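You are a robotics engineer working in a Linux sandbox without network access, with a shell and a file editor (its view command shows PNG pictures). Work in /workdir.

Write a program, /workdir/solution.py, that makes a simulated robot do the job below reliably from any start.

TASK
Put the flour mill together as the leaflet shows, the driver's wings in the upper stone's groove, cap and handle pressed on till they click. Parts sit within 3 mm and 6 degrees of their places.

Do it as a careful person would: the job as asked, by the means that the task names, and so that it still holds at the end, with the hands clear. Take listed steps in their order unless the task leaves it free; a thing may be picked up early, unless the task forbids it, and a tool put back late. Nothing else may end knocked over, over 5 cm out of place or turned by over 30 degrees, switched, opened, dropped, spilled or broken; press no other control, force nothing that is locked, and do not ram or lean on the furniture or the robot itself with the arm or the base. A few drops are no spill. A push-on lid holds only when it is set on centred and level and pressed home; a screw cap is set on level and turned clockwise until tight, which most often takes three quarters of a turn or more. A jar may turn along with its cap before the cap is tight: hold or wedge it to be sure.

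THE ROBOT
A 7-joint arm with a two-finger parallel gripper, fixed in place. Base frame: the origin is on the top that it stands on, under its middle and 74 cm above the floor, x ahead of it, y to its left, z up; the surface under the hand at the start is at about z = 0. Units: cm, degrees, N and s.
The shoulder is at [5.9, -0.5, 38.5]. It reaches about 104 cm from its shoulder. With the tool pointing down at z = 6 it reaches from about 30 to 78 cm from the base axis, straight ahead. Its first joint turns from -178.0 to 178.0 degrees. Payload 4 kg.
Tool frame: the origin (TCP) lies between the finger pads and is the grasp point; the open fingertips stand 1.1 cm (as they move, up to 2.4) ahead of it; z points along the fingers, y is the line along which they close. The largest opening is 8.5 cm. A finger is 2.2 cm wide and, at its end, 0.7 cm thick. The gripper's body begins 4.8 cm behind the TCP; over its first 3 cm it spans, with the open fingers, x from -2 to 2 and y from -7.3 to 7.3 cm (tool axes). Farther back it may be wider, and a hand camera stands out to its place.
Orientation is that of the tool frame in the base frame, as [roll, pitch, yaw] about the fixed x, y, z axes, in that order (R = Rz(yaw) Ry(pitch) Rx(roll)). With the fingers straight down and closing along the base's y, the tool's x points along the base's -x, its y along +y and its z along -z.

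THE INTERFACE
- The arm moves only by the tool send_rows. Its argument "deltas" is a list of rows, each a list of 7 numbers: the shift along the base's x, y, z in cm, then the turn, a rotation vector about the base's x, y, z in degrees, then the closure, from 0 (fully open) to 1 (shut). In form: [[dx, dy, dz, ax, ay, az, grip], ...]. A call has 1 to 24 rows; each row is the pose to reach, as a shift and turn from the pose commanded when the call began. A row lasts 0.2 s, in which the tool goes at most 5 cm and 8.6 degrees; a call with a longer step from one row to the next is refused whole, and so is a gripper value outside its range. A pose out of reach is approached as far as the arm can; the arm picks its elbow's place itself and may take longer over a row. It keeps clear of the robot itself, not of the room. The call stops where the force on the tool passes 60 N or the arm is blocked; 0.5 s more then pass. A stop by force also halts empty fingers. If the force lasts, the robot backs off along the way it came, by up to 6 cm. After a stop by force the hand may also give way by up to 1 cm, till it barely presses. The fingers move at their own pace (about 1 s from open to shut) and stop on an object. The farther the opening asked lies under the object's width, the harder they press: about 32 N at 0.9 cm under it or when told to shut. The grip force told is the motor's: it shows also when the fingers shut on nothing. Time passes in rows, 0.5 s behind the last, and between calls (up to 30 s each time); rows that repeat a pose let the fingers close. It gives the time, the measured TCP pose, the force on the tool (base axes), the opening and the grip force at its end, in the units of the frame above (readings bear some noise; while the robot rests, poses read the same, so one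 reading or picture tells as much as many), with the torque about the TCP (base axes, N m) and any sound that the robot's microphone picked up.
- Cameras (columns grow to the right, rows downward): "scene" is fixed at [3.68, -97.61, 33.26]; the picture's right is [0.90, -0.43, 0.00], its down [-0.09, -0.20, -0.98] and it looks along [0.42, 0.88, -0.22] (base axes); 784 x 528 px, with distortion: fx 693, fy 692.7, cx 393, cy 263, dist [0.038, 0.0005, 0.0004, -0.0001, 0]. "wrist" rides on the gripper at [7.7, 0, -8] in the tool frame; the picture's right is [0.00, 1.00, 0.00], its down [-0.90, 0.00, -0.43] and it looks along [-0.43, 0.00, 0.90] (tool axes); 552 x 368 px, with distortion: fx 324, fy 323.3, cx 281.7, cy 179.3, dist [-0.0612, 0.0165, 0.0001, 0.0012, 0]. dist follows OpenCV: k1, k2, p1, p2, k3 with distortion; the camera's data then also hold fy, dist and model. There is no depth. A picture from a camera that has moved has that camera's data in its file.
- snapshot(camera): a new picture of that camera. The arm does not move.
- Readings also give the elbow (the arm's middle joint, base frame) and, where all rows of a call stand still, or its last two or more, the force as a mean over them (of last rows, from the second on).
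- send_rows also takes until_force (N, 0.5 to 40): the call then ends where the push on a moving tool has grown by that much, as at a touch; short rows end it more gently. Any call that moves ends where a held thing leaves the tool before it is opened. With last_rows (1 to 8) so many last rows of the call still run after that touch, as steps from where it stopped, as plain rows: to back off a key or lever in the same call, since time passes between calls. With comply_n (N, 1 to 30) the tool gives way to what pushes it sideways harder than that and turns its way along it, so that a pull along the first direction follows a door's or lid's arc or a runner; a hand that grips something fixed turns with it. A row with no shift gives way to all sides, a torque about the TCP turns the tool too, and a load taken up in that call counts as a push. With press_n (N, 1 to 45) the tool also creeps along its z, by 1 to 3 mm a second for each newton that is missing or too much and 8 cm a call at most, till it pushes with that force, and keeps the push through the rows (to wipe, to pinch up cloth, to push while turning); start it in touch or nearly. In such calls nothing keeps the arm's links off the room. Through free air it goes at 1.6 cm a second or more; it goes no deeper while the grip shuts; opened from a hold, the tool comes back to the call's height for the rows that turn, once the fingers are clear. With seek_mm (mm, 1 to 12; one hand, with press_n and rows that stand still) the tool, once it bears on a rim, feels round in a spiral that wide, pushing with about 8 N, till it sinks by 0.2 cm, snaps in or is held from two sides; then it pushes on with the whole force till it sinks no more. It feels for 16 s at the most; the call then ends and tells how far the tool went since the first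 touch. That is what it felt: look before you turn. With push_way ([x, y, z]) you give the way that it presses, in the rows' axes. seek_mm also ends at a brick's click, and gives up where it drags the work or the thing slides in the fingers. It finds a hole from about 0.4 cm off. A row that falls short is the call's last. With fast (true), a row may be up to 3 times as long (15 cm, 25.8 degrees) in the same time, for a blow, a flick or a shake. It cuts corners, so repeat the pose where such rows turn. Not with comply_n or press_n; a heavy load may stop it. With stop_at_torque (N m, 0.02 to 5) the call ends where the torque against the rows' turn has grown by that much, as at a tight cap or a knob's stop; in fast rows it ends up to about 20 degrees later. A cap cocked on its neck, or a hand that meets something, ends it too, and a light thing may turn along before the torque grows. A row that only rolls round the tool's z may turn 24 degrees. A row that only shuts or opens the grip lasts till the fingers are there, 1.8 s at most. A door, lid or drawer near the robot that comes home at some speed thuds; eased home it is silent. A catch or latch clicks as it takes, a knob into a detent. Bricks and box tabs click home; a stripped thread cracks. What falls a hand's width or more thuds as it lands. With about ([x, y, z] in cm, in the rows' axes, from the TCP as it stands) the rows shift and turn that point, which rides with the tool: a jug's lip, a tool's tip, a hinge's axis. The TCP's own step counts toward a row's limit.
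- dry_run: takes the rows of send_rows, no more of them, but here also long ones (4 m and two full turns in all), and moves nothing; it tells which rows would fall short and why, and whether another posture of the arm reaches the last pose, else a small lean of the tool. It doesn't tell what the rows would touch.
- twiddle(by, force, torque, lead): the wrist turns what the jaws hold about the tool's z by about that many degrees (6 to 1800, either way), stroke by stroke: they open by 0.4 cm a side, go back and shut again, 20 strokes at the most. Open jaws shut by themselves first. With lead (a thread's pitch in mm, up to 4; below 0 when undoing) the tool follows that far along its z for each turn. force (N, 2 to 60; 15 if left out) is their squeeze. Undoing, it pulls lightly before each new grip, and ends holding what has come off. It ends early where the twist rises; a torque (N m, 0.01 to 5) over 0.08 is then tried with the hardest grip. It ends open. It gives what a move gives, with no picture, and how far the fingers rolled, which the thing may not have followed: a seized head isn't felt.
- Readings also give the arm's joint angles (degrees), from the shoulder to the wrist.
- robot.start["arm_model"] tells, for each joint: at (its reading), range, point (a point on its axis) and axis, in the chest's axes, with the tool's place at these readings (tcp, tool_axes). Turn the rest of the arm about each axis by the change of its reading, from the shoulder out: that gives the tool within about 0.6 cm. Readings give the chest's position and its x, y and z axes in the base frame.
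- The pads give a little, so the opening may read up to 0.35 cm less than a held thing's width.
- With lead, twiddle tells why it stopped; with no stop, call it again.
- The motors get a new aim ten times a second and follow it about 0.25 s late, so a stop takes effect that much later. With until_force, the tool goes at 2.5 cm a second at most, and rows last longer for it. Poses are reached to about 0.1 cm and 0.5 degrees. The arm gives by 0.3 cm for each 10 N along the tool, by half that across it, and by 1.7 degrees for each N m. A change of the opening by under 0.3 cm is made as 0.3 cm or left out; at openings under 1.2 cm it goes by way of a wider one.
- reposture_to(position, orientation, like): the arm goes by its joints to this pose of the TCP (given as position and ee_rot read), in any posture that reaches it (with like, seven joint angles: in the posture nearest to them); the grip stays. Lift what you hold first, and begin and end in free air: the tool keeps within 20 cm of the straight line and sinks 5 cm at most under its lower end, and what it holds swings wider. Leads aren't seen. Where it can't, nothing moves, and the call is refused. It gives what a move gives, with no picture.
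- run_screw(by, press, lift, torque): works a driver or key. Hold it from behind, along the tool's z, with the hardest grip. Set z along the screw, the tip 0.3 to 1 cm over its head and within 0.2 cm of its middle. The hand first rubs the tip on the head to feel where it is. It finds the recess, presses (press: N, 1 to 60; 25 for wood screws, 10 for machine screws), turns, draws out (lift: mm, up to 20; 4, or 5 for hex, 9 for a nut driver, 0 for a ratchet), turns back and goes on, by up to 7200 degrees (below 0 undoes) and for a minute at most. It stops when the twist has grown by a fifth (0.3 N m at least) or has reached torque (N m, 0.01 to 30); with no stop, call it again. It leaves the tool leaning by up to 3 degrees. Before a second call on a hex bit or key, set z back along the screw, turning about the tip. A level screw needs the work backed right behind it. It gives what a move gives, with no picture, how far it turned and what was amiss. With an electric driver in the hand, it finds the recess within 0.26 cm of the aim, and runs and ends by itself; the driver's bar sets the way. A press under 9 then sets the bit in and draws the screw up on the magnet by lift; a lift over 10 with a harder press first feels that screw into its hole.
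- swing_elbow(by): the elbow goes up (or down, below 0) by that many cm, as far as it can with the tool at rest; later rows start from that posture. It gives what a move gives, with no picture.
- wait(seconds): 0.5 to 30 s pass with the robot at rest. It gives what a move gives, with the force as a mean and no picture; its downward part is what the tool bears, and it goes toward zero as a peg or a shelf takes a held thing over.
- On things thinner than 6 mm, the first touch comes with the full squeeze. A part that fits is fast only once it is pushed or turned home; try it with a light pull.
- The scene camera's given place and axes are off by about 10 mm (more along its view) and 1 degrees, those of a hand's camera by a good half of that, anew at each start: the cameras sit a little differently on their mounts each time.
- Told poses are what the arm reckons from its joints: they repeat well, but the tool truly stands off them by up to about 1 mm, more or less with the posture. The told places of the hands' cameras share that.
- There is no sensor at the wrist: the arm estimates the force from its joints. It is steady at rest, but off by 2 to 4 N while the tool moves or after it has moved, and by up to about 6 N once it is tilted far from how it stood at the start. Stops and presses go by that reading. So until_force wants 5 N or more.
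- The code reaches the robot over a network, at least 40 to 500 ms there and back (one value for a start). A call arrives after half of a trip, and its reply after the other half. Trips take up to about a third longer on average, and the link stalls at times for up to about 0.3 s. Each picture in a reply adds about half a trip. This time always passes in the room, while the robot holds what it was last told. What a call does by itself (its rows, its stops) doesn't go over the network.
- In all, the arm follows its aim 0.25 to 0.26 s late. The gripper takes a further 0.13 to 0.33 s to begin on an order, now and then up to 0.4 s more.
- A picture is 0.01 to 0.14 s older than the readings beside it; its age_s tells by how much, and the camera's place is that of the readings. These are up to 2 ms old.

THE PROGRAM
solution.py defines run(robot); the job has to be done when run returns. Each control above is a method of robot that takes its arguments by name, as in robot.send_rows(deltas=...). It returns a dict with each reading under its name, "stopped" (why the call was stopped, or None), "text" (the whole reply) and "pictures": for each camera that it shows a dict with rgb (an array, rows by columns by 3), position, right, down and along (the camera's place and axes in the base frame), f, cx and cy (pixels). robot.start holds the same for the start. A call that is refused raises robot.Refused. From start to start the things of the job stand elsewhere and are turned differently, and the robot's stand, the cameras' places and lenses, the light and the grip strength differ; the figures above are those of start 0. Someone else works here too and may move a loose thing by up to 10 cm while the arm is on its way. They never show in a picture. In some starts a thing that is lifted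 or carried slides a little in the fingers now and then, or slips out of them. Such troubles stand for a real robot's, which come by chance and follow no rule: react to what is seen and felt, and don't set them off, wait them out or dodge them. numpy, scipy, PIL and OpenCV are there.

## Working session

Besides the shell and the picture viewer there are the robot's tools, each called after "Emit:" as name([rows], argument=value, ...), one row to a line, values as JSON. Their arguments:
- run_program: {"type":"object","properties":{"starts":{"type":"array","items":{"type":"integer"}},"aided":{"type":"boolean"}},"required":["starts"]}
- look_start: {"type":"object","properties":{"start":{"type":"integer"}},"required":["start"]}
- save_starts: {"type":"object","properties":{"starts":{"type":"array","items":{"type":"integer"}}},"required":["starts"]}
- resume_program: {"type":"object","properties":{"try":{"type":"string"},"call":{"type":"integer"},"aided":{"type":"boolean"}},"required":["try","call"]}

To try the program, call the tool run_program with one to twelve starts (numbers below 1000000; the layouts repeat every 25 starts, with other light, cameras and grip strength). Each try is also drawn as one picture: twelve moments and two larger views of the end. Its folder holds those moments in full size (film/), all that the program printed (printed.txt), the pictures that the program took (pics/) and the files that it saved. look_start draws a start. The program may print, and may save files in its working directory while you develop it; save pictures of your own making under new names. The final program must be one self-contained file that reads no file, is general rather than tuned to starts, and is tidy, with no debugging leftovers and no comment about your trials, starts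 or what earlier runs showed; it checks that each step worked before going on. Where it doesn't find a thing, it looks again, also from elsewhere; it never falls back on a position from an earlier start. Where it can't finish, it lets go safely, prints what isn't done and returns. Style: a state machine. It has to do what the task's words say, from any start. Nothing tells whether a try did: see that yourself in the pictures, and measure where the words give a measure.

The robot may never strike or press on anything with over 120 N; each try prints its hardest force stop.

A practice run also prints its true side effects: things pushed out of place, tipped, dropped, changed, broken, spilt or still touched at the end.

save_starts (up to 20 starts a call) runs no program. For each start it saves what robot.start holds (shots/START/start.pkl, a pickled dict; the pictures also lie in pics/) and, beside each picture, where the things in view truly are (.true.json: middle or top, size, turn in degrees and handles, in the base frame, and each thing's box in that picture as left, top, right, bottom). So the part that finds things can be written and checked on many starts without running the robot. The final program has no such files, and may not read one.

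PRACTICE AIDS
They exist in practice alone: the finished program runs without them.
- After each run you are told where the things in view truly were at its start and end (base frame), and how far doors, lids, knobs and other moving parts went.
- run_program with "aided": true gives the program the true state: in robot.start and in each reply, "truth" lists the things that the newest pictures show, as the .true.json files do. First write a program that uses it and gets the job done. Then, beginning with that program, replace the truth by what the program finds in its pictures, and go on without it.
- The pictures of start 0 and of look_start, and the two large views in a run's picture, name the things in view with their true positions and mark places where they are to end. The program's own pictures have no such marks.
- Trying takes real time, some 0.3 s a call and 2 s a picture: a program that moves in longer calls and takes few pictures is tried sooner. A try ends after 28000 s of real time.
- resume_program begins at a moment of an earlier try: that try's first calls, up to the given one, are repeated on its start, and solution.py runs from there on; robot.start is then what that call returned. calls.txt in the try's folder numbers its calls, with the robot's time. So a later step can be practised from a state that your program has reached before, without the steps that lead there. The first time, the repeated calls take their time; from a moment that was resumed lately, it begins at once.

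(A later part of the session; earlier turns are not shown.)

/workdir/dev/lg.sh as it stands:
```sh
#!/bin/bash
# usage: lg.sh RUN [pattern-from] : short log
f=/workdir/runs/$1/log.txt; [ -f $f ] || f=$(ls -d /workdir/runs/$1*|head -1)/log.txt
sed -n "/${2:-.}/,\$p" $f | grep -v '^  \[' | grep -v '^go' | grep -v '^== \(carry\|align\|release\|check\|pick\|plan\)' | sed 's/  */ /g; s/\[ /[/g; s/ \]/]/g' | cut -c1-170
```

```bash
cd /workdir && dev/lg.sh 036_start19 "== locate runner" | tail -n +12 | head -120
```

```text
gripped 0.93 0.87 [-0.02 -0.06 0.]
held 0.35 [0.01 -0.01 -2.41 -0.08 0.05 -5.99] at [45.06 -6.6 19.33] yaw -49.9 tilt 0.1 ERR [0.06 -0. -2.37] y-6.9 t0 ***
held 0.35 [0.01 0. -0.01 -0.03 0.03 0.05] at [45.05 -6.59 19.73] yaw -43.5 tilt 0.2 ERR [0.05 0.01 -2.37] y-6.5 t0 ***
guide [0.26] [0.07 -0. -0. -0. -0. 0.03] at [46.07 -7.5 3.53] yaw 46.3 tilt 0.0 ERR [0.17 -0. 0.03] y0.3 t0
== insert spindle
 descend True -1.01 [0. 0. 0. 0. 0. 0.] [1. 1.1 0.5] 0
held 0.24 [0.02 0. -0.01 -0.07 0.02 -2.98] at [45.17 -6.62 10.82] yaw -46.8 tilt 0.0 ERR [0.07 -0.02 -2.38] y-9.8 t0 ***
!! setback insert it finds nothing to rest on
== recover spindle
== put_back spindle
held 0.25 [-0. -0.01 -0. 0.01 0.02 4.03] at [60.54 26.43 12.06] yaw -31.8 tilt 0.3 ERR [0.14 0.03 -2.44] y-4.8 t0 ***
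held 0.31 [-0. -0.01 0. 0.07 -0.04 2.05] at [60.53 26.51 10.09] yaw -34.0 tilt 0.1 ERR [0.13 0.01 -2.41] y-3.0 t0 ***
== insert spindle
 descend True -1.02 [0. 0. 0. 0. 0. 0.] [-0.2 -0.2 0.5] 0
held 0.25 [0.01 -0. -0. 0.07 -0.05 0.03] at [60.55 26.49 7.77] yaw -35.9 tilt 0.2 ERR [0.15 -0.01 -2.43] y-2.9 t0 ***
== locate spindle
measure housing 0.5 at [46.05 -7.49 3.48] yaw 46.2 tilt 0.0 ERR [0.15 0.01 -0.02] y0.2 t0
measure spindle 0.35 at [60.57 26.48 7.75] yaw 55.1 tilt 0.3 ERR [0.17 -0.02 -1.05] y-0.9 t0 ***
seek spindle 0.3 at [57.4 29.67 0.71] yaw -67.4 tilt 92.6 ERR [-3. 3.17 -8.09] y-33.4 t93 ***
measure spindle 0.27 at [54.39 27.3 1.78] yaw -47.1 tilt 86.2 ERR [-4.21 1.2 -7.02] y-15.1 t86 ***
seek spindle 0.34 at [60.56 26.56 8.79] yaw 55.5 tilt 0.3 ERR [1.96 0.46 -0.01] y-2.5 t0 ***
measure spindle 0.14 at [60.27 26.22 8.77] yaw 82.2 tilt 2.3 ERR [1.67 0.12 -0.03] y24.2 t2 ***
seek spindle 0.3 at [57.41 29.68 0.72] yaw -68.0 tilt 92.5 ERR [-1.19 3.58 -8.08] y-36.0 t92 ***
measure spindle 0.3 at [53.41 26.98 0.72] yaw 138.2 tilt 91.4 ERR [-5.09 0.88 -8.08] y-8.8 t91 ***
seek spindle 0.27 at [14.68 -13.39 0.98] yaw -38.0 tilt 88.6 ERR [-43.82 -39.49 -7.82] y-5.0 t89 ***
measure spindle 0.27 at [15.86 -12.17 0.95] yaw -44.8 tilt 92.2 ERR [-42.64 -38.27 -7.85] y-11.8 t92 ***
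seek spindle 0.24 at [27.27 3.08 0.41] yaw -45.0 tilt 88.8 ERR [-31.23 -23.02 -8.39] y-12.0 t89 ***
!! setback locate it is not to be seen
== recover spindle
== locate spindle
seek spindle 0.25 at [14.87 -13.28 1.13] yaw 127.7 tilt 88.8 ERR [-43.63 -39.38 -7.67] y-19.3 t89 ***
!! setback locate it is not to be seen
== recover spindle
== locate spindle
seek spindle 0.35 at [23.41 -0.63 0.4] yaw -47.2 tilt 91.1 ERR [-35.09 -26.73 -8.4] y-14.2 t91 ***
measure spindle 0.37 at [26.82 2.51 0.44] yaw 133.4 tilt 92.8 ERR [-31.68 -23.59 -8.36] y-13.6 t93 ***
seek spindle 0.21 at [49.37 27. 8.05] yaw 42.4 tilt 157.3 ERR [-9.13 0.9 -0.75] y-14.6 t157 ***
== make_room spindle
measure drawer 0.59 at [26.17 -10.58 2.83] yaw 178.7 tilt 0.0 ERR [-0.03 0.02 -0.07] y-0.3 t0
before pick [0.03] [-0. -0.02 -0. -0. -0. 0.01]
!! setback pick it has moved
== recover drawer
== locate drawer
measure spindle 0.35 at [27.19 3.12 0.91] yaw 132.3 tilt 92.4 ERR [-31.31 -22.98 -7.89] y-14.7 t92 ***
seek spindle 0.32 at [17.45 -0.34 6.29] yaw 64.2 tilt 140.2 ERR [-41.05 -26.44 -2.51] y7.2 t140 ***
measure spindle 0.31 at [18.6 -0.36 7.] yaw 24.3 tilt 29.9 ERR [-39.9 -26.46 -1.8] y-32.7 t30 ***
seek spindle 0.28 at [11.56 -16.58 0.61] yaw 137.2 tilt 89.4 ERR [-46.94 -42.68 -8.19] y-9.8 t89 ***
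measure spindle 0.19 at [11.36 -16.68 0.8] yaw -44.5 tilt 93.4 ERR [-47.14 -42.78 -8.] y-11.5 t93 ***
seek spindle 0.23 at [26.07 1.99 0.69] yaw 135.9 tilt 91.1 ERR [-32.43 -24.11 -8.11] y-11.1 t91 ***
seek spindle 0.36 at [30.11 5.69 0.11] yaw 139.0 tilt 91.1 ERR [-28.39 -20.41 -8.69] y-8.0 t91 ***
measure spindle 0.32 at [27.09 3.05 0.83] yaw 132.4 tilt 92.5 ERR [-31.41 -23.05 -7.97] y-14.6 t93 ***
seek spindle 0.26 at [21.63 -38.33 1.03] yaw 45.4 tilt 89.5 ERR [-36.87 -64.43 -7.77] y-11.6 t89 ***
measure spindle 0.24 at [20.23 -37.04 0.69] yaw -135.0 tilt 91.4 ERR [-38.27 -63.14 -8.11] y-12.0 t91 ***
seek spindle 0.23 at [12.05 -16.1 0.97] yaw -41.3 tilt 89.1 ERR [-46.45 -42.2 -7.83] y-8.3 t89 ***
!! setback locate it is not to be seen
== recover spindle
== locate spindle
seek spindle 0.31 at [26.89 2.64 0.63] yaw -48.6 tilt 90.6 ERR [-31.61 -23.46 -8.17] y-15.6 t91 ***
measure spindle 0.27 at [28.2 4.02 0.6] yaw 131.7 tilt 87.8 ERR [-30.3 -22.08 -8.2] y-15.3 t88 ***
seek spindle 0.26 at [13.89 -14.24 1.16] yaw 137.1 tilt 90.4 ERR [-44.61 -40.34 -7.64] y-9.9 t90 ***
!! setback locate it is not to be seen
== recover spindle
== locate spindle
seek spindle 0.22 at [15.18 -12.93 1.08] yaw 116.8 tilt 88.6 ERR [-43.32 -39.03 -7.72] y-30.2 t89 ***
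!! setback locate it is not to be seen
== recover spindle
== locate spindle
seek spindle 0.24 at [47.5 20.37 0.78] yaw -40.9 tilt 90.1 ERR [-11. -5.73 -8.02] y-7.9 t90 ***
!! setback locate it is not to be seen
== recover spindle
== locate spindle
seek spindle 0.23 at [34.9 31.21 8.] yaw 64.5 tilt 16.5 ERR [-23.6 5.11 -0.8] y7.5 t16 ***
!! setback locate it is not to be seen
== recover spindle
== locate spindle
seek spindle 0.24 at [55.46 71.2 0.53] yaw -134.3 tilt 92.6 ERR [-3.04 45.1 -8.27] y-11.3 t93 ***
!! setback locate it is not to be seen
== give_up spindle
```

```bash
cd /workdir && grep -n "== locate runner" runs/036_start19/log.txt | head -3; awk '/== locate runner/{c++} c>=1' runs/036_start19/log.txt | grep -v '\[time' | sed 's/  */ /g' | cut -c1-230 | head -90
```

```text
289:== locate runner stone
== locate runner stone
go [ 29.64 62.69 23.28 -14.97 0.97 26.28] over 23.28 1
 [177] 16x[12.97,33.92,2.11,0.0,0.19,35.67,0.0] p=[60.44,31.01,23.33] F=[-0.2,-0.5,0.7] w=8.51 q=[26,57,-28,54,38,80,4] 
 [178] swing_elbow by=2.24 p=[60.46,30.93,23.38] F=[-0.3,-0.4,1.2] w=8.51 q=[30,55,-17,54,29,78,8] 
 [179] wait seconds=0.5 p=[60.46,30.95,23.35] F=[-0.2,-0.5,1.2] w=8.51 q=[30,55,-17,54,29,78,8] ['mean force: [-0.25,-0.46,1.17]']
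 [180] snap
go [ 21.37 61.9 23.06 14.95 1.19 -55.46] over 23.06 1
 [181] 14x[1.75,-4.18,-0.13,14.57,1.66,-44.86,0.0] p=[62.23,26.77,23.18] F=[0.2,0.0,-0.5] w=8.51 q=[19,53,-15,57,12,73,-21] 
 [182] 14x[1.43,-4.27,-0.13,10.3,10.42,-44.86,0.0] p=[63.75,22.49,23.07] F=[2.2,-0.1,0.2] w=8.51 q=[9,54,-12,56,-6,73,-48] 
 [183] wait seconds=0.5 p=[63.66,22.5,23.07] F=[2.3,-0.3,-0.2] w=8.51 q=[9,54,-12,56,-6,73,-48] ['mean force: [2.35,-0.25,-0.23]']
 [184] snap
go [ 21.44 56.42 22.38 16.12 -13.78 -130.53] over 22.38 1
 [185] 11x[-2.57,-0.98,-0.33,1.02,3.31,-37.17,0.0] p=[61.07,21.52,22.71] F=[1.8,0.3,0.0] w=8.51 q=[9,45,-7,77,-14,55,-77] 
 [186] 11x[-2.57,-0.98,-0.33,5.47,5.39,-36.54,0.0] p=[58.54,20.54,22.41] F=[2.5,-0.3,-0.7] w=8.51 q=[10,38,-1,93,-28,41,-101] 
 [187] wait seconds=0.5 p=[58.54,20.55,22.39] F=[2.6,-0.3,-0.7] w=8.51 q=[11,38,-1,93,-28,41,-101] ['mean force: [2.57,-0.24,-0.73]']
 [188] snap
measure spindle 0.41 at [60.57 26.53 8.71] yaw 134.9 tilt 0.3 ERR [ 0.07 0.03 -0.09] y-0.1 t0
== plan spindle
plan 0.0 [ 0. 0. 13.02] 0.0 [ 25.94 60.65 13.94 -0.16 -0.29 -71.03] 2.87 0.0 [ -9.63 39.64 17.06 0.01 -0.05 -124.07] 2.87 False
== pick spindle
go [ 25.94 60.64 18.94 -0.16 -0.29 -71.02] over 18.94 1
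 [189] 20x[1.99,5.91,-3.47,-22.16,-5.18,63.14,0.0] p=[60.43,26.48,18.92] F=[1.2,0.2,-0.4] w=8.51 q=[25,51,-1,67,1,61,-72] 
 [190] 3x[0.0,0.0,0.0,0.0,0.0,0.0,0.66] p=[60.49,26.42,18.95] F=[-0.1,1.0,-0.5] w=2.91 q=[25,51,-1,67,1,61,-72] ['mean force: [0.31,0.75,-0.41]']
 [191] wait seconds=0.5 p=[60.49,26.42,18.95] F=[0.0,1.0,-0.5] w=2.91 q=[25,51,-1,67,1,61,-72] ['mean force: [-0.04,1.0,-0.55]']
 [192] snap
before pick [0.33] [-0.03 0.03 0.01 -0.04 -0.02 -0.06]
 [193] 3x[-0.03,0.05,-2.0,0.0,0.11,-0.04,0.66] until_force=12 p=[60.47,26.5,16.92] F=[0.5,0.8,1.5] w=2.91 q=[25,53,-2,68,2,59,-73] 
 [194] 10x[0.01,0.01,-3.0,0.0,0.0,0.0,0.66] until_force=9 p=[60.47,26.49,13.88] F=[0.1,1.1,1.0] w=2.91 q=[25,55,-2,69,2,55,-73] 
 [195] 3x[0.0,0.0,0.0,0.0,0.0,0.0,1.0] p=[60.47,26.49,13.9] F=[0.0,0.9,1.3] w=0.9 q=[25,55,-2,69,2,55,-73] ['mean force: [0.03,1.01,1.16]']
gripped 0.9 0.87 [-0.03 -0.08 -0.04]
 [196] 10x[-0.02,-0.02,6.0,0.0,0.0,0.0,1.0] p=[60.46,26.5,19.95] F=[0.2,-0.5,-0.7] w=0.0 q=[25,50,-2,67,2,62,-72] stopped in row 10: the held thing left the tool; the commanded pose is now the measured one ['stopped in row 10: the
!! setback pick it did not come up with the fingers
== recover spindle
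 [197] 3x[0.0,0.0,0.0,0.0,0.0,0.0,0.8] p=[60.46,26.49,19.94] F=[0.2,-0.5,-0.8] w=1.66 q=[25,50,-2,67,2,62,-72] ['mean force: [0.21,-0.52,-0.71]']
 [198] 8x[-0.02,-0.02,6.0,0.0,0.0,0.0,0.8] until_force=15 p=[60.41,26.51,25.97] F=[0.6,0.7,-2.4] w=1.66 q=[25,47,-2,62,2,70,-72] 
 [199] 3x[0.0,0.0,0.0,0.0,0.0,0.0,0.0] p=[60.44,26.49,25.93] F=[0.6,0.8,-2.4] w=8.51 q=[25,47,-2,62,2,70,-72] ['mean force: [0.6,0.75,-2.43]']
== locate spindle
go [ 21.21 61.23 23.17 14.95 1.24 -70.25] over 23.17 1
 [200] 5x[2.64,-4.33,-2.78,13.2,7.38,-3.87,0.0] p=[63.03,22.18,23.14] F=[0.5,0.2,-0.3] w=8.51 q=[10,52,-8,59,-9,72,-62] 
 [201] wait seconds=0.5 p=[63.08,22.11,23.24] F=[0.3,0.2,-0.4] w=8.51 q=[10,52,-8,59,-9,72,-62] ['mean force: [0.27,0.25,-0.46]']
 [202] snap
go [ 24.58 55.99 23.29 0.36 -15. -133.62] over 23.29 1
 [203] 21x[-6.17,1.1,0.1,-2.38,-7.53,-60.9,0.0] p=[56.92,23.23,23.25] F=[1.1,-0.1,-0.2] w=8.51 q=[33,35,14,96,-15,36,-121] 
 [204] wait seconds=0.5 p=[56.92,23.24,23.24] F=[1.2,-0.1,-0.2] w=8.51 q=[33,35,14,96,-15,36,-121] ['mean force: [1.12,-0.12,-0.23]']
 [205] snap
go [ 30.1 62.23 23.32 -14.96 1.08 40.86] over 23.32 1
 [206] 16x[1.08,2.55,0.01,-18.52,-0.85,58.09,0.0] p=[58.0,25.77,23.25] F=[-0.2,0.8,0.1] w=8.51 q=[30,39,2,84,5,47,-81] 
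 [207] 16x[0.97,2.64,0.01,-16.05,5.59,58.58,0.0] p=[58.98,28.39,23.28] F=[-0.3,-0.3,0.7] w=8.51 q=[28,46,-10,71,20,62,-33] 
 [208] 16x[0.85,2.73,0.01,-13.97,12.17,58.1,0.0] p=[59.82,31.16,23.35] F=[-0.8,0.8,1.1] w=8.51 q=[30,55,-20,56,31,78,21] 
 [209] wait seconds=0.5 p=[59.82,31.14,23.35] F=[-0.9,0.6,1.1] w=8.51 q=[30,55,-20,56,31,78,21] ['mean force: [-0.84,0.64,1.09]']
 [210] snap
measure spindle 0.42 at [60.54 26.49 8.78] yaw -125.9 tilt 0.1 ERR [ 0.14 -0.01 -0.02] y1.1 t0
== plan spindle
plan 0.0 [ 0.14 0. 13. ] 0.25 [ 25.8 60.71 13.98 17.52 9.51 -61.69] 2.87 0.25 [ -9.75 39.76 17.03 11.18 16.55 -33.95] 2.87 False
== pick spindle
go [ 25.8 60.71 18.98 17.52 9.5 -61.7 ] over 18.98 1
 [211] 17x[0.48,-2.4,-2.17,11.91,4.03,-53.75,0.0] p=[60.32,28.77,21.14] F=[-0.3,1.4,0.7] w=8.51 q=[21,57,-17,53,13,77,-17] 
 [212] 17x[0.37,-2.39,-2.17,2.07,14.92,-53.08,0.0] p=[60.67,26.35,18.93] F=[0.6,0.4,0.7] w=8.51 q=[13,62,-12,48,-6,82,-54] 
 [213] 3x[0.0,0.0,0.0,0.0,0.0,0.0,0.66] p=[60.68,26.36,18.94] F=[0.6,0.4,0.8] w=2.85 q=[13,62,-12,48,-6,82,-54] ['mean force: [0.61,0.42,0.76]']
 [214] wait seconds=0.5 p=[60.68,26.36,18.94] F=[0.6,0.5,0.8] w=2.85 q=[13,62,-12,48,-6,82,-54] ['mean force: [0.63,0.44,0.78]']
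 [215] snap
before pick [0.42] [ 0. 0.04 0.01 0.07 -0.08 -0.04]
 [216] 2x[-0.02,0.0,-1.98,0.07,-0.0,-0.12,0.66] until_force=12 p=[60.6,26.38,16.96] F=[0.3,0.3,1.0] w=2.85 q=[13,63,-12,50,-6,79,-54] 
 [217] 10x[-0.0,-0.0,-3.0,0.0,0.0,0.0,0.66] until_force=9 p=[60.61,26.37,13.96] F=[-0.1,0.6,0.4] w=2.85 q=[13,65,-12,51,-6,76,-54] 
 [218] 3x[0.0,0.0,0.0,0.0,0.0,0.0,1.0] p=[60.62,26.38,13.98] F=[0.1,0.7,0.7] w=0.93 q=[13,65,-12,51,-6,76,-54] ['mean force: [0.02,0.63,0.59]']
gripped 0.93 0.87 [-0.02 -0.06 0. ]
 [219] 11x[0.0,0.01,6.0,0.0,0.0,0.0,1.0] p=[60.61,26.32,19.99] F=[1.2,0.7,-2.8] w=0.93 q=[13,61,-12,48,-6,82,-55] 
== carry spindle
go [ -9.76 39.76 26.93 11.17 16.55 -33.93] over 21.48 5
 [220] 1x[-0.0,0.0,1.5,0.0,0.0,0.0,1.0] p=[60.65,26.39,21.44] F=[1.1,1.0,-1.6] w=0.93 q=[14,60,-12,47,-6,84,-55] 
 [221] 17x[-8.6,-25.71,0.0,-0.31,-0.32,-5.43,1.0] p=[52.08,0.61,21.52] F=[0.6,0.6,-1.6] w=0.93 q=[-13,44,-11,82,-4,70,-35] 
 [222] 2x[0.0,0.0,3.0,0.0,-0.0,-0.0,1.0] p=[52.0,0.7,24.55] F=[0.8,1.0,-1.9] w=0.93 q=[-14,42,-13,81,-4,74,-37] 
 [223] 12x[-6.85,-7.48,2.45,0.37,0.35,-2.34,1.0] p=[45.18,-6.79,26.98] F=[0.8,0.3,-1.1] w=0.93 q=[-24,34,-11,91,-4,74,-28] 
== align spindle
 [224] wait seconds=0.5 p=[45.16,-6.79,26.94] F=[0.6,0.1,-1.2] w=0.93 q=[-24,34,-11,91,-4,74,-28] ['mean force: [0.62,0.05,-1.19]']
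 [225] snap
held 0.35 [ 0.01 -0.01 -2.41 -0.08 0.05 -5.99] at [45.06 -6.6 19.33] yaw -49.9 tilt 0.1 ERR [ 0.06 -0. -2.37] y-6.9 t0 ***
 [226] 4x[0.0,-0.01,0.4,0.09,-0.08,6.12,1.0] p=[45.16,-6.71,27.37] F=[0.7,-0.6,-2.3] w=0.93 q=[-23,34,-12,90,-2,75,-24] 
 [227] wait seconds=0.5 p=[45.16,-6.75,27.37] F=[0.8,-0.6,-2.2] w=0.93 q=[-23,34,-12,90,-2,75,-24] ['mean force: [0.76,-0.61,-2.23]']
 [228] snap
held 0.35 [ 0.01 0. -0.01 -0.03 0.03 0.05] at [45.05 -6.59 19.73] yaw -43.5 tilt 0.2 ERR [ 0.05 0.01 -2.37] y-6.5 t0 ***
guide [0.26] [ 0.07 -0. -0. -0. -0. 0.03] at [46.07 -7.5 3.53] yaw 46.3 tilt 0.0 ERR [ 0.17 -0. 0.03] y0.3 t0
 [229] 3x[0.08,-0.03,-0.59,0.1,-0.06,-0.12,1.0] until_force=7.0 p=[45.23,-6.87,26.73] F=[0.8,0.7,-0.7] w=0.93 q=[-23,35,-12,90,-2,74,-24] 
== insert spindle
 [230] 24x[0.0,-0.0,-3.33,0.0,-0.0,0.0,1.0] until_force=7.0 p=[45.28,-6.88,23.43] F=[1.7,0.5,0.6] w=0.9 q=[-23,38,-11,92,-2,70,-24] 
 [231] 24x[0.0,-0.0,-3.31,0.0,0.0,0.0,1.0] until_force=7.0 p=[45.25,-6.86,20.09] F=[0.5,-1.2,0.7] w=0.9 q=[-24,41,-13,94,-1,65,-24] 
 [232] 12x[0.0,-0.0,-1.66,0.0,0.0,0.0,1.0] until_force=7.0 p=[45.26,-6.82,18.44] F=[1.0,1.1,0.5] w=0.9 q=[-24,42,-12,95,0,62,-24] 
 descend True -1.01 [0. 0. 0. 0. 0. 0.] [1. 1.1 0.5] 0
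 [233] wait seconds=0.5 p=[45.26,-6.83,18.46] F=[0.9,1.1,0.5] w=0.9 q=[-24,42,-12,94,0,62,-24] ['mean force: [0.83,1.1,0.5]']
 [234] snap
```

```bash
cd /workdir && cat src/g_find.py
```

```text
# ----------------------------------------------------------------------------
# Finding things in pictures
# ----------------------------------------------------------------------------

PLAN = np.stack(np.meshgrid(np.arange(-40.0, 121), np.arange(-100.0, 101), indexing="ij"), -1)
SQUARES = PLAN.reshape(-1, 2)
STILL = np.zeros((1, 3))
FOUND, SURE = 0.36, 0.47


def score_of(guess):
    return guess[0]


def leading(guesses, count):
    return sorted(guesses, key=score_of, reverse=True)[:count]


def lattice(reach, step, axes=(X, Y)):
    """Shifts within a disc."""
    ticks = np.arange(-(reach // step), reach // step + 1) * step
    return np.array([a * axes[0] + b * axes[1] for a in ticks for b in ticks if math.hypot(a, b) <= reach + 1e-6])


def likeness(shape, at, views, moves=STILL, slack=0.0):
    """From 0 to 1, for each shift of the pose: how well the views bear out the shape's edges and colours."""
    total, count = np.zeros(len(moves)), 0.3
    for view in views:
        scale = view.scale(apply(at, shape.middle))
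        points, ways, faces, contour = outline(shape, at, view, max(3.0, scale * shape.radius / 11))
        if len(points) < 6:
            continue
        pixels, normals = across(view, points, ways)
        inward = view.pixels(points + 0.05 * unit(apply(at, shape.centres[faces]) - points)) - pixels
        inward = normals * np.sign((inward * normals).sum(1))[:, None]
        drift = view.pixels(points[:, None] + np.eye(3) * 0.5) - view.pixels(points[:, None] - np.eye(3) * 0.5)
        moved = pixels + np.tensordot(moves, drift, (1, 1))
        blur = max(1.0, 0.6 * slack * scale)
        edge = np.maximum.reduce([view.read(view.edges, moved + inward * k, bearings(normals))
                                  for k in np.linspace(-blur, blur, 3 if blur < 2.5 else 5)])
        stuff = shape.stuff[faces]
        deep = 1.6 + blur + 0.15 * scale * (shape.stuff[0] == COIL)
        colour = (view.read(view.materials, moved + inward * deep, stuff)
                  - view.read(view.materials, moved - inward * deep, stuff) * contour)
        weights = np.bincount(stuff)[stuff] ** -0.5
        shown = view.open_to(apply(at, shape.specks)).mean()
        total += shown * np.where(stuff == MIRROR, edge * 0.8, (edge + colour) / 2) @ weights / weights.sum()
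        count += shown
    return total / count


def stays(shape, at, views, reach, least):
    """Whether the views bear out a pose, and none beside it clearly better."""
    moves = np.r_[lattice(0.25, 0.2), lattice(reach, reach / 33)]
    scores = likeness(shape, at, views, moves)
    return scores[np.linalg.norm(moves, axis=1) < 0.3].max() >= max(least, scores.max() - 0.08)


def plan_map(stuff, heights, views):
    """For each square of the plan, how like a material it looks at its height."""
    points = np.c_[SQUARES, np.zeros(len(SQUARES)) + heights]
    total, count = np.zeros(len(points)), np.full(len(points), 0.2)
    for view in views:
        seen = view.open_to(points)
        total[seen] += view.read(view.materials, view.pixels(points[seen]), stuff)
        count[seen] += 1
    return (total / count).reshape(PLAN.shape[:2])


def table_top(views):
    """For each square of the plan, how far inside the table's edge it lies, as far as the views show."""
    wooden = cv2.morphologyEx((plan_map(TIMBER, 0, views) > 0.6).astype(np.uint8), cv2.MORPH_OPEN, np.ones((5, 5)))
    _, labels, sizes, _ = cv2.connectedComponentsWithStats(wooden)
    top = np.zeros_like(wooden)
    if len(sizes) > 1:
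        largest = labels == 1 + sizes[1:, cv2.CC_STAT_AREA].argmax()
        cv2.fillConvexPoly(top, cv2.convexHull(cv2.findNonZero(largest.astype(np.uint8))), 1)
    return cv2.distanceTransform(top, cv2.DIST_L2, 3)


def likely_spots(part, amount, free, allowed, count):
    """The places on the plan round which the amount of a part's material lies as it would round the part."""
    shape = part.shape
    size = math.ceil(shape.radius + 3)
    distance = np.hypot(*np.mgrid[-size:size + 1, -size:size + 1])
    radii = np.linalg.norm(part.sprawl[:, :2], axis=1)
    body = np.exp(-(distance[..., None] - radii) ** 2).sum(-1) / np.maximum(distance, 1)
    around = distance <= size
    amount = cv2.morphologyEx(amount, cv2.MORPH_TOPHAT, (distance <= size - 1).astype(np.uint8)) * free
    patch = cv2.filter2D(amount, -1, body / body.sum() - around / around.sum()) * allowed
    spots = []
    while len(spots) < count and patch.max() > 0.01:
        spots.append(SQUARES[patch.argmax()])
        patch[np.linalg.norm(PLAN - spots[-1], axis=2) < max(3.0, 0.7 * shape.radius)] = 0
    return spots


def clearest(views, shape, at, count):
    """The views that show the most of a shape, and largest."""
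    points = apply(at, shape.specks)
    worth = [view.open_to(points).mean() ** 2 / np.linalg.norm(view.eye - points.mean(0)) for view in views]
    return [views[k] for k in np.argsort(worth)[::-1][:count] if worth[k] > 0]


def search(part, spots, views, floor, reach, propped=False, hints=()):
    """The best match for a part that lies or is propped near a spot, or is as hinted: its merit and pose."""
    shape = part.shape
    coarse = max(1.0, shape.radius / 7)

    def best_shift(at, near, moves):
        scores = likeness(shape, at, near, moves, 0.3 * coarse)
        return scores.max(), pose(moves[scores.argmax()]) @ at, near

    def best_fit(guesses):
        fitted = [(settle(shape, at, near, 0.45 * coarse), near) for _, at, near in leading(guesses, 8) if near]
        return max([(0.0, None)] + [(merit(shape, at, near, floor), at) for at, near in fitted], key=score_of)

    moves, lying = lattice(reach, 0.45 * coarse), []
    for spot in spots:
        site = shift(*spot, floor(np.array([spot]), 0.0)[0])
        near = clearest(views, shape, site @ part.rests[0], 4 if shape.radius < 15 else 7)
        for rest in part.rests:
            span = part.period if abs(rest[2, 2]) > 0.99 else 360
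            yaws = np.linspace(0, span, max(1, round(span / min(30, 70 * coarse / shape.radius))), False)
            lying += [best_shift(site @ turn(z=yaw) @ rest, near, moves) for yaw in yaws]
    hinted = [best_fit([(0.0, at, clearest(views, shape, at, 4))]) for at in hints]
    best = max([best_fit(lying)] + hinted, key=score_of)
    if not propped or best[0] > SURE:
        return best
    moves = np.vstack([lattice(0.6 + 0.3 * shape.radius, 0.45) + Z * up for up in np.arange(-1.0, 2.6, 0.6)])
    leaning = []
    for (_, at, near), tip in product(leading(lying, 6), lattice(3.2, 1.0) * min(20.0, 70 / shape.radius)):
        tipped = nudged(at, np.r_[0, 0, 0, tip], apply(at, shape.middle))
        low, was = (apply(each, shape.corners)[:, 2].min() for each in (tipped, at))
        leaning.append(best_shift(raised(tipped, was - low), near, moves))
    other = best_fit(leaning)
    return other if other[0] > best[0] + 0.03 else best


def stretches(views):
    """The ends of the straight stretches over the table on which the edges in two views agree."""
    found = [np.zeros((0, 2, 3))]
    for one, two in combinations(views, 2):
        planes = unit(np.cross(two.lines[:, 0], two.lines[:, 1]))
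        depths = (planes @ (two.eye - one.eye))[:, None] / (np.einsum("nek,mk->nme", one.lines, planes) + 1e-9)
        ends = one.eye + depths[..., None] * one.lines[:, None]
        sides = np.einsum("nmek,mk->nme", np.cross(two.lines, (ends.mean(2) - two.eye)[:, :, None]), planes)
        length = np.linalg.norm(ends[:, :, 1] - ends[:, :, 0], axis=2)
        found.append(ends[(sides[..., 0] > 0) & (sides[..., 1] < 0) & (np.abs(length - 10) < 7)
                          & (np.abs(ends[..., 2] - 10) < 10.3).all(2) & (depths > 0).all(2)])
    return np.vstack(found)


def rod_poses(shape, ends, views):
    """Poses of a rod along those stretches that the views bear out best."""
    points = np.linspace(ends[:, 0], ends[:, 1], 8, axis=1).reshape(-1, 3)
    ways, support, count = unit(ends[:, 1] - ends[:, 0]), 0.0, 0.5
    for view in views:
        pixels, normals = across(view, points, ways.repeat(8, 0))
        edge = np.maximum.reduce([view.read(view.edges, pixels + normals * k, bearings(normals)) for k in (-2, 0, 2)])
        seen = view.open_to(points)
        support, count = support + (edge * seen).reshape(-1, 8).mean(1), count + seen.reshape(-1, 8).mean(1)
    worth, guesses = support / count, []
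    while len(guesses) < 160 and worth.max(initial=0) > 0.3:
        middle, way = ends[worth.argmax()].mean(0), ways[worth.argmax()]
        worth[(np.linalg.norm(np.cross(ends - middle, way), axis=2) < 0.7).all(1)] = 0
        for sign, roll in product((1, -1), (0, 45)):
            at = pose(middle) @ swing(Z, sign * way) @ turn(z=roll) @ pose(-shape.middle)
            moves = np.vstack([lattice(0.7, 0.3, at[:3, :2].T) + way * along for along in np.arange(-6, 6.1, 0.8)])
            scores = likeness(shape, at, clearest(views, shape, at, 4), moves, 0.25)
            guesses.append((scores.max(), pose(moves[scores.argmax()]) @ at))
    return [at for _, at in leading(guesses, 12)]


def merit(shape, at, views, floor):
    """The likeness, less something for a pose that is unusual, or that floats or sinks into the floor."""
    points = apply(at, shape.cloud)
    sunk, floating = (floor(points, -0.4) - points[:, 2]).max(), (points[:, 2] - floor(points, 0.4)).min()
    amiss = min(max(sunk - 0.25, floating - 0.25, 0), 1) if shape.radius < 10 else 0
    if shape.stuff[0] == MIRROR:
        beyond = max(likeness(shape, at @ shift(z=end * SPINDLE_LENGTH), views)[0] for end in (1, -1))
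        amiss += 5 * max(beyond - 0.12, 0)
    return likeness(shape, at, views)[0] - 0.15 * amiss - 0.02 * (at[2, 2] < 0.7) - 0.02 * (at[2, 2] < -0.5)


def narrowing(doubt, view, point):
    """The spreads, in pixels, by which to draw in a pose that is in doubt by some cm."""
    widest = max(2.0, doubt * view.scale(point))
    return np.geomspace(widest, 1.0, 5 + int(widest))


def settle(shape, at, views, doubt):
    """Fits a thing that lies loose, and may be tipped over a board's edge."""
    tips = 10 if shape.radius < 10 else 0.3
    belief = leeway((2, 2, 0.5), (tips, tips, 15))
    return fit(shape, at, views, belief, narrowing(doubt, views[0], at[:3, 3]))[0]


def polish(shape, at, views, floor):
    """Tries the fit again from poses near by, and stands the thing level if that fits as well."""
    tip = min(15.0, 35 / shape.radius)
    at = best_turn(shape, at, views, 12, shape.middle)
    steps = np.diag([0, 0, 0.4, tip, tip, 0])[2:5]
    steps = np.vstack([np.zeros(6), steps, -steps])
    tries = [settle(shape, nudged(at, step, apply(at, shape.middle)), views, 0.15) for step in steps]
    score, at = max(((merit(shape, at, views, floor), at) for at in tries), key=score_of)
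    if angle(at[:3, 2], Z) < tip:
        level = nudged(at, np.r_[0, 0, 0, rotvec(swing(at[:3, 2], Z))], apply(at, shape.middle))
        level = fit(shape, level, views, leeway((1, 1, 0.15), (0.02, 0.02, 10)), (2, 1.5, 1, 1))[0]
        under = floor(apply(level, shape.cloud), 0.0)
        borne = under.mean() > 0.6 * under.max() or not under.any()
        if merit(shape, level, views, floor) > score - 0.04 * borne:
            at = level
    return score, at


def groove_darkness(at, views):
    """How much darker the runner stone looks in its groove than beside it."""
    radii, sides = np.r_[np.linspace(2.1, 4.8, 15), np.linspace(-4.8, -2.1, 15)], np.linspace(-0.75, 0.75, 16)
    points = apply(at, [[(x, y, STONE) for y in sides] for x in radii])
    signs, total = np.where(np.abs(sides) > 0.46, 1 / 6, -1 / 10), 0.0
    for view in views:
        seen = view.open_to(points.reshape(-1, 3)).reshape(points.shape[:2]).all(1)
        total += (np.log(sample(view.tones, view.pixels(points))[..., 0] + 8) @ signs)[seen].sum()
    return total / (len(radii) * len(views))


def best_turn(shape, at, views, span, about=STILL[0]):
    """The pose, turned about its own axis by up to span degrees to where it matches best."""
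    def match(yaw):
        turned = nudged(at, np.r_[0, 0, 0, at[:3, 2] * yaw], apply(at, about))
        score = groove_darkness(turned, views) if shape.stuff[0] == SANDSTONE else likeness(shape, turned, views)[0]
        return score - 0.015 * abs(yaw) / span, turned

    return max(map(match, np.linspace(-span, span, 13)), key=score_of)[1]


def find_held(part, at, grip, views):
    """The pose of a part that was at a pose between the pads, and may have slid down or swung."""
    shape, tool, pinched = part.shape, views[-1].tool, apply(at, grip.centre)
    hub = grip.centre - grip.tool[:3, 1] * (grip.centre @ grip.tool[:3, 1])
    down = -way_up(tool)
    aside = np.cross(down, tool[:3, 1])
    moves, guesses = lattice(0.3, 0.1, (aside, down / 2)), []
    slender = 0.25 if shape.stuff[0] == MIRROR else 1.0
    lever = np.cross(apply(at, shape.cloud.mean(0)) - pinched, -Z) @ tool[:3, 1]

    def oddity(guess):
        step = change(at @ pose(grip.centre), guess @ pose(grip.centre))
        return (0.25 * abs(step[:3] @ aside) + 0.08 * min(abs(step[:3] @ down) / 0.4, 1)
                + 0.002 * abs(step[3:] @ tool[:3, 1]))

    for drop, swung in product(np.arange(0, 2.6, 0.3), range(6 if abs(lever) > 0.8 else 1)):
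        tipped = tool[:3, 1] * np.sign(lever) * swung * min(6.0, 20 / shape.radius)
        guess = nudged(at, np.r_[down * drop, tipped], pinched)
        scores = likeness(shape, guess, views, moves, 0.08) - 0.25 * np.abs(moves @ aside)
        guesses.append((scores.max() - oddity(guess), pose(moves[scores.argmax()]) @ guess))
    tries, belief = [], leeway((0.06, 0.04, 0.06), slender, tool)
    for guess in [at, guesses[0][1]] + [guess for _, guess in leading(guesses[1:], 3)]:
        guess = fit(shape, guess, views, belief, narrowing(0.15, views[-1], pinched), hub)[0]
        if part.period:
            guess = fit(shape, best_turn(shape, guess, views, 6, hub), views, belief, (2, 1.5, 1, 1), hub)[0]
        tries.append((likeness(shape, guess, views)[0] - oddity(guess), guess))
    return max(tries, key=score_of)[1]
```

```bash
cd /workdir && cat dev/ov.py dev/pics.py; cat src/c_parts.py | sed -n 1,191p
```

```text
import sys,cv2,glob
from mont import grid
run=sys.argv[1]; n=int(sys.argv[3]) if len(sys.argv)>3 else 4
fs=[f for k in sys.argv[2].split(',') for f in sorted(glob.glob(f'/workdir/runs/{run}/o{int(k):04d}_*.jpg'))]
cv2.imwrite('/workdir/tmp/m.png',grid([cv2.imread(f) for f in fs],n))
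import sys,pickle,cv2,numpy as np
from mont import grid
run=sys.argv[1]; ns=[int(x) for x in sys.argv[2].split(',')]; n=int(sys.argv[3]) if len(sys.argv)>3 else 3; f=float(sys.argv[4]) if len(sys.argv)>4 else 1
ims=[]
for k in ns:
    im=np.ascontiguousarray(pickle.load(open(f'/workdir/runs/{run}/s{k:04d}.pkl','rb'))['pictures']['wrist']['rgb'][:,:,2::-1]).astype(np.uint8)
    im=cv2.resize(im,None,fx=f,fy=f,interpolation=cv2.INTER_CUBIC); cv2.putText(im,str(k),(3,16),0,0.6,(0,255,255),2); ims.append(im)
cv2.imwrite('/workdir/tmp/m.png',grid(ims,n))


# ----------------------------------------------------------------------------
# The kit. Each part's origin is on its axis, at its foot, as it sits in the mill.
# The mill's frame: origin under the bush, x to the right, the drawer at -y.
# ----------------------------------------------------------------------------

WOOD, OAK, PINE, TIMBER, STEEL, MIRROR, COIL, IRON, SHADE, COPPER, BRASS, GRANITE, SANDSTONE, PAPER = range(14)
PRINT = 0.01

DECK, BUSH_TOP, FRONT, SILL = 6.2, 7.0, -9.5, 0.7
STONE, GROOVE = 2.2, 0.6
SPINDLE_LENGTH, SHOULDER = 15.6, 14.35
PIN_AT, PIN_TOP = 8.2, 2.9
BOARD = 1.0


def bush_shape():
    return lathe([(0.75, DECK), (1.7, DECK), (1.7, 6.58), (1.4, BUSH_TOP), (0.75, BUSH_TOP)], STEEL)


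def housing_shape():
    return (box(both(17), (FRONT, 7), (SILL, DECK), OAK) + box(both(17), (FRONT, 7), (0, SILL), SHADE) + bush_shape()
            + box(both(2.8), (-5.2, -4.2), (DECK, DECK + PRINT), SHADE)
            + box(both(5.65), (FRONT - PRINT, FRONT), (SILL, 4.25), SHADE))


def stone_shape(stuff):
    return lathe([(1.8, 0), (5, 0), (5, STONE), (1.8, STONE)], stuff, 48)


def runner_shape():
    stone = stone_shape(SANDSTONE)
    for ring in stone.corners.reshape(4, 48, 3):
        wall = math.asin(0.45 / ring[0, 0])
        half = np.r_[-0.98 * wall, 0.98 * wall, np.linspace(wall, math.pi - wall, 22)]
        ring[:, :2] = ring[0, 0] * np.c_[np.r_[np.cos(half), -np.cos(half)], np.r_[np.sin(half), -np.sin(half)]]
        ring[[0, 1, 24, 25], 2] = min(ring[0, 2], STONE - GROOVE)
    stone.stuff.reshape(4, 48)[2, [47, 0, 1, 23, 24, 25]] = SHADE
    stone.marks &= (stone.stuff[stone.sides] != SHADE).any(1)
    return stone.moved(np.eye(4))


def spindle_shape():
    return (lathe([(0, 0), (0.3, 0), (0.47, 0.3), (0.47, 5.6), (0, 5.6)], MIRROR, 16)
            + box(both(0.87), both(0.87), (5.6, SHOULDER), MIRROR)
            + lathe([(0, SHOULDER), (0.35, SHOULDER), (0.35, 15.37), (0.22, SPINDLE_LENGTH), (0, SPINDLE_LENGTH)],
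                    STEEL, 16))


def driver_shape():
    return (disc(1.18, 0, 2.4, IRON) + box(both(7.2), both(0.79), (0.2, 0.8), IRON)
            + box(both(0.93), both(0.93), (2.4, 2.4 + PRINT), MIRROR))


def hopper_shape():
    return lathe([(4.9, 0), (5.1, 0), (5.1, 0.6), (5.85, 0.6), (5.85, 0.8), (2.5, 0.81), (5, 3.3), (5, 4.6),
                  (4.7, 4.6), (4.7, 3.32), (1.98, 0.78), (1.98, 0.6), (4.9, 0.6)], COPPER, 40)


def bar_shape():
    foot = box((5.33, 5.7), both(1.75), (0, 0.7), IRON)
    return (box(both(11.4), both(2.2), (0.7, 1.7), IRON) + disc(0.71, 1.7, 1.7 + PRINT, MIRROR)
            + foot + foot.moved(turn(z=180)))


def crank_shape():
    pin = lathe([(0, 0.8), (0.39, 0.8), (0.39, 2.6), (0.26, PIN_TOP), (0, PIN_TOP)], STEEL, 16)
    return (disc(1.17, 0, 1.58, STEEL) + box((0.6, 9.2), both(1.55), (0, 0.8), STEEL) + pin.moved(shift(PIN_AT))
            + box(both(0.93), both(0.93), (1.58, 1.58 + PRINT), MIRROR))


def drawer_shape():
    walls = sweep([(1, -1), (1, 1), (-1, 1), (-1, -1)],
                  [(0, 0), (1, 0), (1, 3.17), (0.5, 3.17), (0.5, 0.4), (0, 0.4)], WOOD)
    side, inner = np.sign(walls.corners[:, :2]), np.abs(walls.corners[:, :1]) < 1
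    walls.corners[:, :2] = side * (np.array([2.8, 3.9]) - inner * np.where(side < 0, [0.38, PRINT], 0.38))
    knob = lathe([(0, 0.56), (0.48, 0.56), (0.48, 1.3), (0.88, 1.3), (0.88, 2.1), (0.7, 2.3), (0, 2.3)], IRON, 20)
    return (walls.moved(shift(y=3.9)) + box(both(6.6), (-0.56, 0), (0, 3.68), WOOD)
            + knob.moved(shift(z=2) @ turn(x=90)))


def cap_shape():
    return lathe([(0, 0), (1.09, 0), (1.09, 1.35), (0.99, 1.66), (0.57, 2), (0, 2)], BRASS, plain=(2, 3, 4))


def handle_shape():
    return lathe([(0, 0), (1, 0), (1.1, 2.12), (1.3, 3.4), (1.2, 4.2), (0.74, 4.6), (0, 4.6)], WOOD, plain=(2, 3, 4, 5))


def leaflet_shape():
    sheet = box(both(42), (0, 0.3), (0, 30.2), PAPER).moved(shift(0, -9.4, 0.4) @ turn(x=-30))
    return sheet + box(both(42), both(19.3), (0, 0.3), PAPER)


# A place for the pads, which close along the frame's y. The hand may tilt about that line, and its fingertips
# pass the frame's origin by one of the depths; the shallower, the less safe, and so the dearer.
DEPTHS = ((2.0, 0.0), (1.6, 0.2), (1.25, 0.6), (0.95, 1.2), (0.65, 2.0), (0.35, 3.2))
Pinch = namedtuple("Pinch", "frame width cost tilts depths", defaults=(0.0, range(-180, 180, 10), DEPTHS))


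def pinches(centre, width, abouts=(0,), cost=0.0):
    """Level pinches through a centre, turned about the part's axis."""
    return [Pinch(turn(z=about) @ pose(centre), width, cost + abs(about) / 100) for about in abouts]


def end_to_end(length):
    return [Pinch(shift(z=length / 2) @ turn(x=90), length, 2.5, (0,), ((0.8, 0.0), (0.45, 1.0)))]


def corner_pinches(centre, width, half, flats):
    """Slanted pinches of a thing that lies flat, half high, with a corner of each pad just over the table."""
    return [Pinch(pose(centre), width, 3.5, (flat + slant,), ((depth, 0.0),))
            for flat, slant in product(flats, (-50, -40, -30, -20, 0, 20, 30, 40, 50))
            for depth in [(half - 0.13 - 1.1 * abs(math.sin(math.radians(slant)))) / math.cos(math.radians(slant))]]


def stone_pinches(abouts):
    """One finger goes into the stone's eye: straight, or for a far reach with a corner first, away from the groove."""
    found, depths = pinches((0, 3.21, 1.8), 3.58, abouts), ((1.5, 1.5), (1.2, 2.2), (0.9, 3.5))
    for tilt, (depth, cost), about, sign in product(range(25, 61, 5), depths, abouts, (1, -1)):
        sin, cos = math.sin(math.radians(tilt)), math.cos(math.radians(tilt))
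        chord = depth * sin / cos + min(2.2 * cos, depth * cos / sin)
        if chord < 3.0 and abs(about) <= 60:
            wall = math.sqrt(1.8 ** 2 - chord ** 2 / 4)
            tip = shift(sign * (depth * sin / cos - chord / 2 + 1.1 * cos), (5 + wall) / 2, STONE - depth + 1.1 * sin)
            found.append(Pinch(turn(z=about) @ tip, 5 - wall, cost, (-sign * tilt,), ((0.0, 0.0),)))
    return found


class Part:
    """A thing's shape, the turn after which it looks the same (0: round), the rolls at which it can lie,
    the places to hold it by, and the rolls from which it tips back onto its foot."""

    def __init__(self, shape, period, rolls=(0,), pinches=(), leans=()):
        self.shape, self.period, self.pinches = shape, period, pinches
        self.turns = [turn(z=yaw) for yaw in range(0, 360, period or 15)]
        self.rests, self.leans = [self.lying(roll) for roll in rolls], [self.lying(roll) for roll in leans]
        self.sprawl = max((apply(rest, shape.scatter(200)) for rest in self.rests), key=lambda p: np.var(p[:, :2]))

    def lying(self, roll):
        rolled = turn(*np.atleast_1d(roll)) @ pose(-self.shape.middle)
        return shift(z=-apply(rolled, self.shape.corners)[:, 2].min()) @ rolled


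ASKEW, UPRIGHT, ENDWISE = range(-45, 46, 15), turn(x=90), turn(z=90)
PARTS = {
    "housing": Part(housing_shape(), 360),
    "bed stone": Part(stone_shape(GRANITE), 0, (0,), stone_pinches((0,))),
    "runner stone": Part(runner_shape(), 180, (0,), stone_pinches(range(-90, 90, 15))),
    "spindle": Part(spindle_shape(), 90, (0, 90),
                    pinches((0, 0, 12.6), 0.87) + pinches((0, 0, 9), 0.87, cost=1)
                    + corner_pinches((0, 0, 11), 0.87, 0.45, (90, -90))),
    "driver": Part(driver_shape(), 180, (0, 90, 180),
                   pinches((0, 0, 2.1), 2.36, ASKEW)
                   + [Pinch(shift(0, y, 1.2) @ UPRIGHT, 2.4, 2.0) for y in (-0.5, 0.5)]
                   + [Pinch(shift(z=0.5) @ ENDWISE, 7.2, 2.0), Pinch(shift(z=1.7) @ ENDWISE, 2.36, 2.0)]),
    "spring": Part(lathe([(0.82, 0), (1, 0), (1, 3.17), (0.82, 3.17)], COIL, 24), 0, (0, 90),
                   pinches((0, 0, 2.7), 2.06) + pinches((0, 0, 0.5), 2.06, cost=0.5) + end_to_end(3.17)),
    "hoop": Part(lathe([(5.2, 0.2), (5.4, 0), (5.85, 0), (5.85, 5.4), (5.4, 5.4), (5.2, 5.2)], WOOD, 48), 0, (0, 90),
                 pinches((0, 5.47, 5.2), 0.74) + [Pinch(shift(0, 5.3, 2.7) @ UPRIGHT, 5.4, 2.0)]),
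    "hopper": Part(hopper_shape(), 0, (0, 103, 180),
                   pinches((0, 4.78, 4.35), 0.44) + [Pinch(shift(0, 4.9, 2.3) @ UPRIGHT, 4.6, 2.0)]),
    "bar": Part(bar_shape(), 180, (0, (0, 90), 90, 180),
                [Pinch(shift(x, 0, 1.5), 2.2, x / 2) for x in (0, 2.5, 3.7)]
                + corner_pinches((1, 0, 1.2), 2.2, 0.5, (180,))
                + [Pinch(shift(2, y, 1.2) @ UPRIGHT, 1.0, 2.0) for y in (-0.6, 0.6)]),
    "crank": Part(crank_shape(), 360, (0, 90, -90, 140, -140),
                  pinches((0, 0, 1.2), 2.34, ASKEW) + pinches((2.9, 0, 0.7), 1.55, cost=1.5)
                  + [Pinch(shift(3.3, 0, 0.4) @ UPRIGHT, 0.8, 0.5), Pinch(shift(PIN_AT, 0, 1.9) @ ENDWISE, 0.78, 2.0),
                     Pinch(shift(z=1.3) @ ENDWISE, 2.34, 2.0)]
                  + [Pinch(shift(0, y, 0.79) @ UPRIGHT, 1.58, 1.5) for y in (-0.8, 0.8)], (48, -48)),
    "cap": Part(cap_shape(), 0, (0, 90, 180),
                pinches((0, 0, 1.4), 2.18) + pinches((0, 0, 0.5), 2.18, cost=0.5) + end_to_end(2.0)),
    "handle": Part(handle_shape(), 0, (0, 85, 180),
                   pinches((0, 0, 3.7), 2.6) + pinches((0, 0, 1.2), 2.15, cost=1) + end_to_end(4.6)),
    "drawer": Part(drawer_shape(), 360, (0, (0, 90), (0, -90), -90, 180),
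                   [Pinch(shift(0, 1.45, 2.2) @ ENDWISE, 5.6), Pinch(shift(0, 5.5, 1.6) @ ENDWISE, 5.6, 1.0),
                    Pinch(shift(0, 7.61, 2.9), 0.38, 2.0), Pinch(shift(0, 6.9, 1.58) @ UPRIGHT, 3.17, 2.0),
                    Pinch(shift(0, -0.28, 1.84) @ ENDWISE, 6.6, 2.5)]
                   + [Pinch(shift(x, 4, 2.9) @ ENDWISE, 0.38, 2.0) for x in (-2.61, 2.61)]),
    "board": Part(box(both(28), both(30), (0, BOARD), PINE), 180),
    "leaflet": Part(leaflet_shape(), 360),
}

# A board carries a socket, in which the spindle stands, and a peg.
SOCKET_AT = shift(6, 11, BOARD)
SOCKET = lathe([(0.6, 0), (1.3, 0), (1.3, 2.8), (0.6, 2.8)], MIRROR, 24)
PEG = disc(0.45, 0, 1.5, MIRROR).moved(shift(-2, -7))
ROBOT_STAND = (box(both(24), (-12, 22.5), (0, 10), IRON) + disc(4, 10, 80, IRON).moved(shift(-3, 17.5))
               + disc(7, 10, 45, IRON).moved(shift(2)))
```

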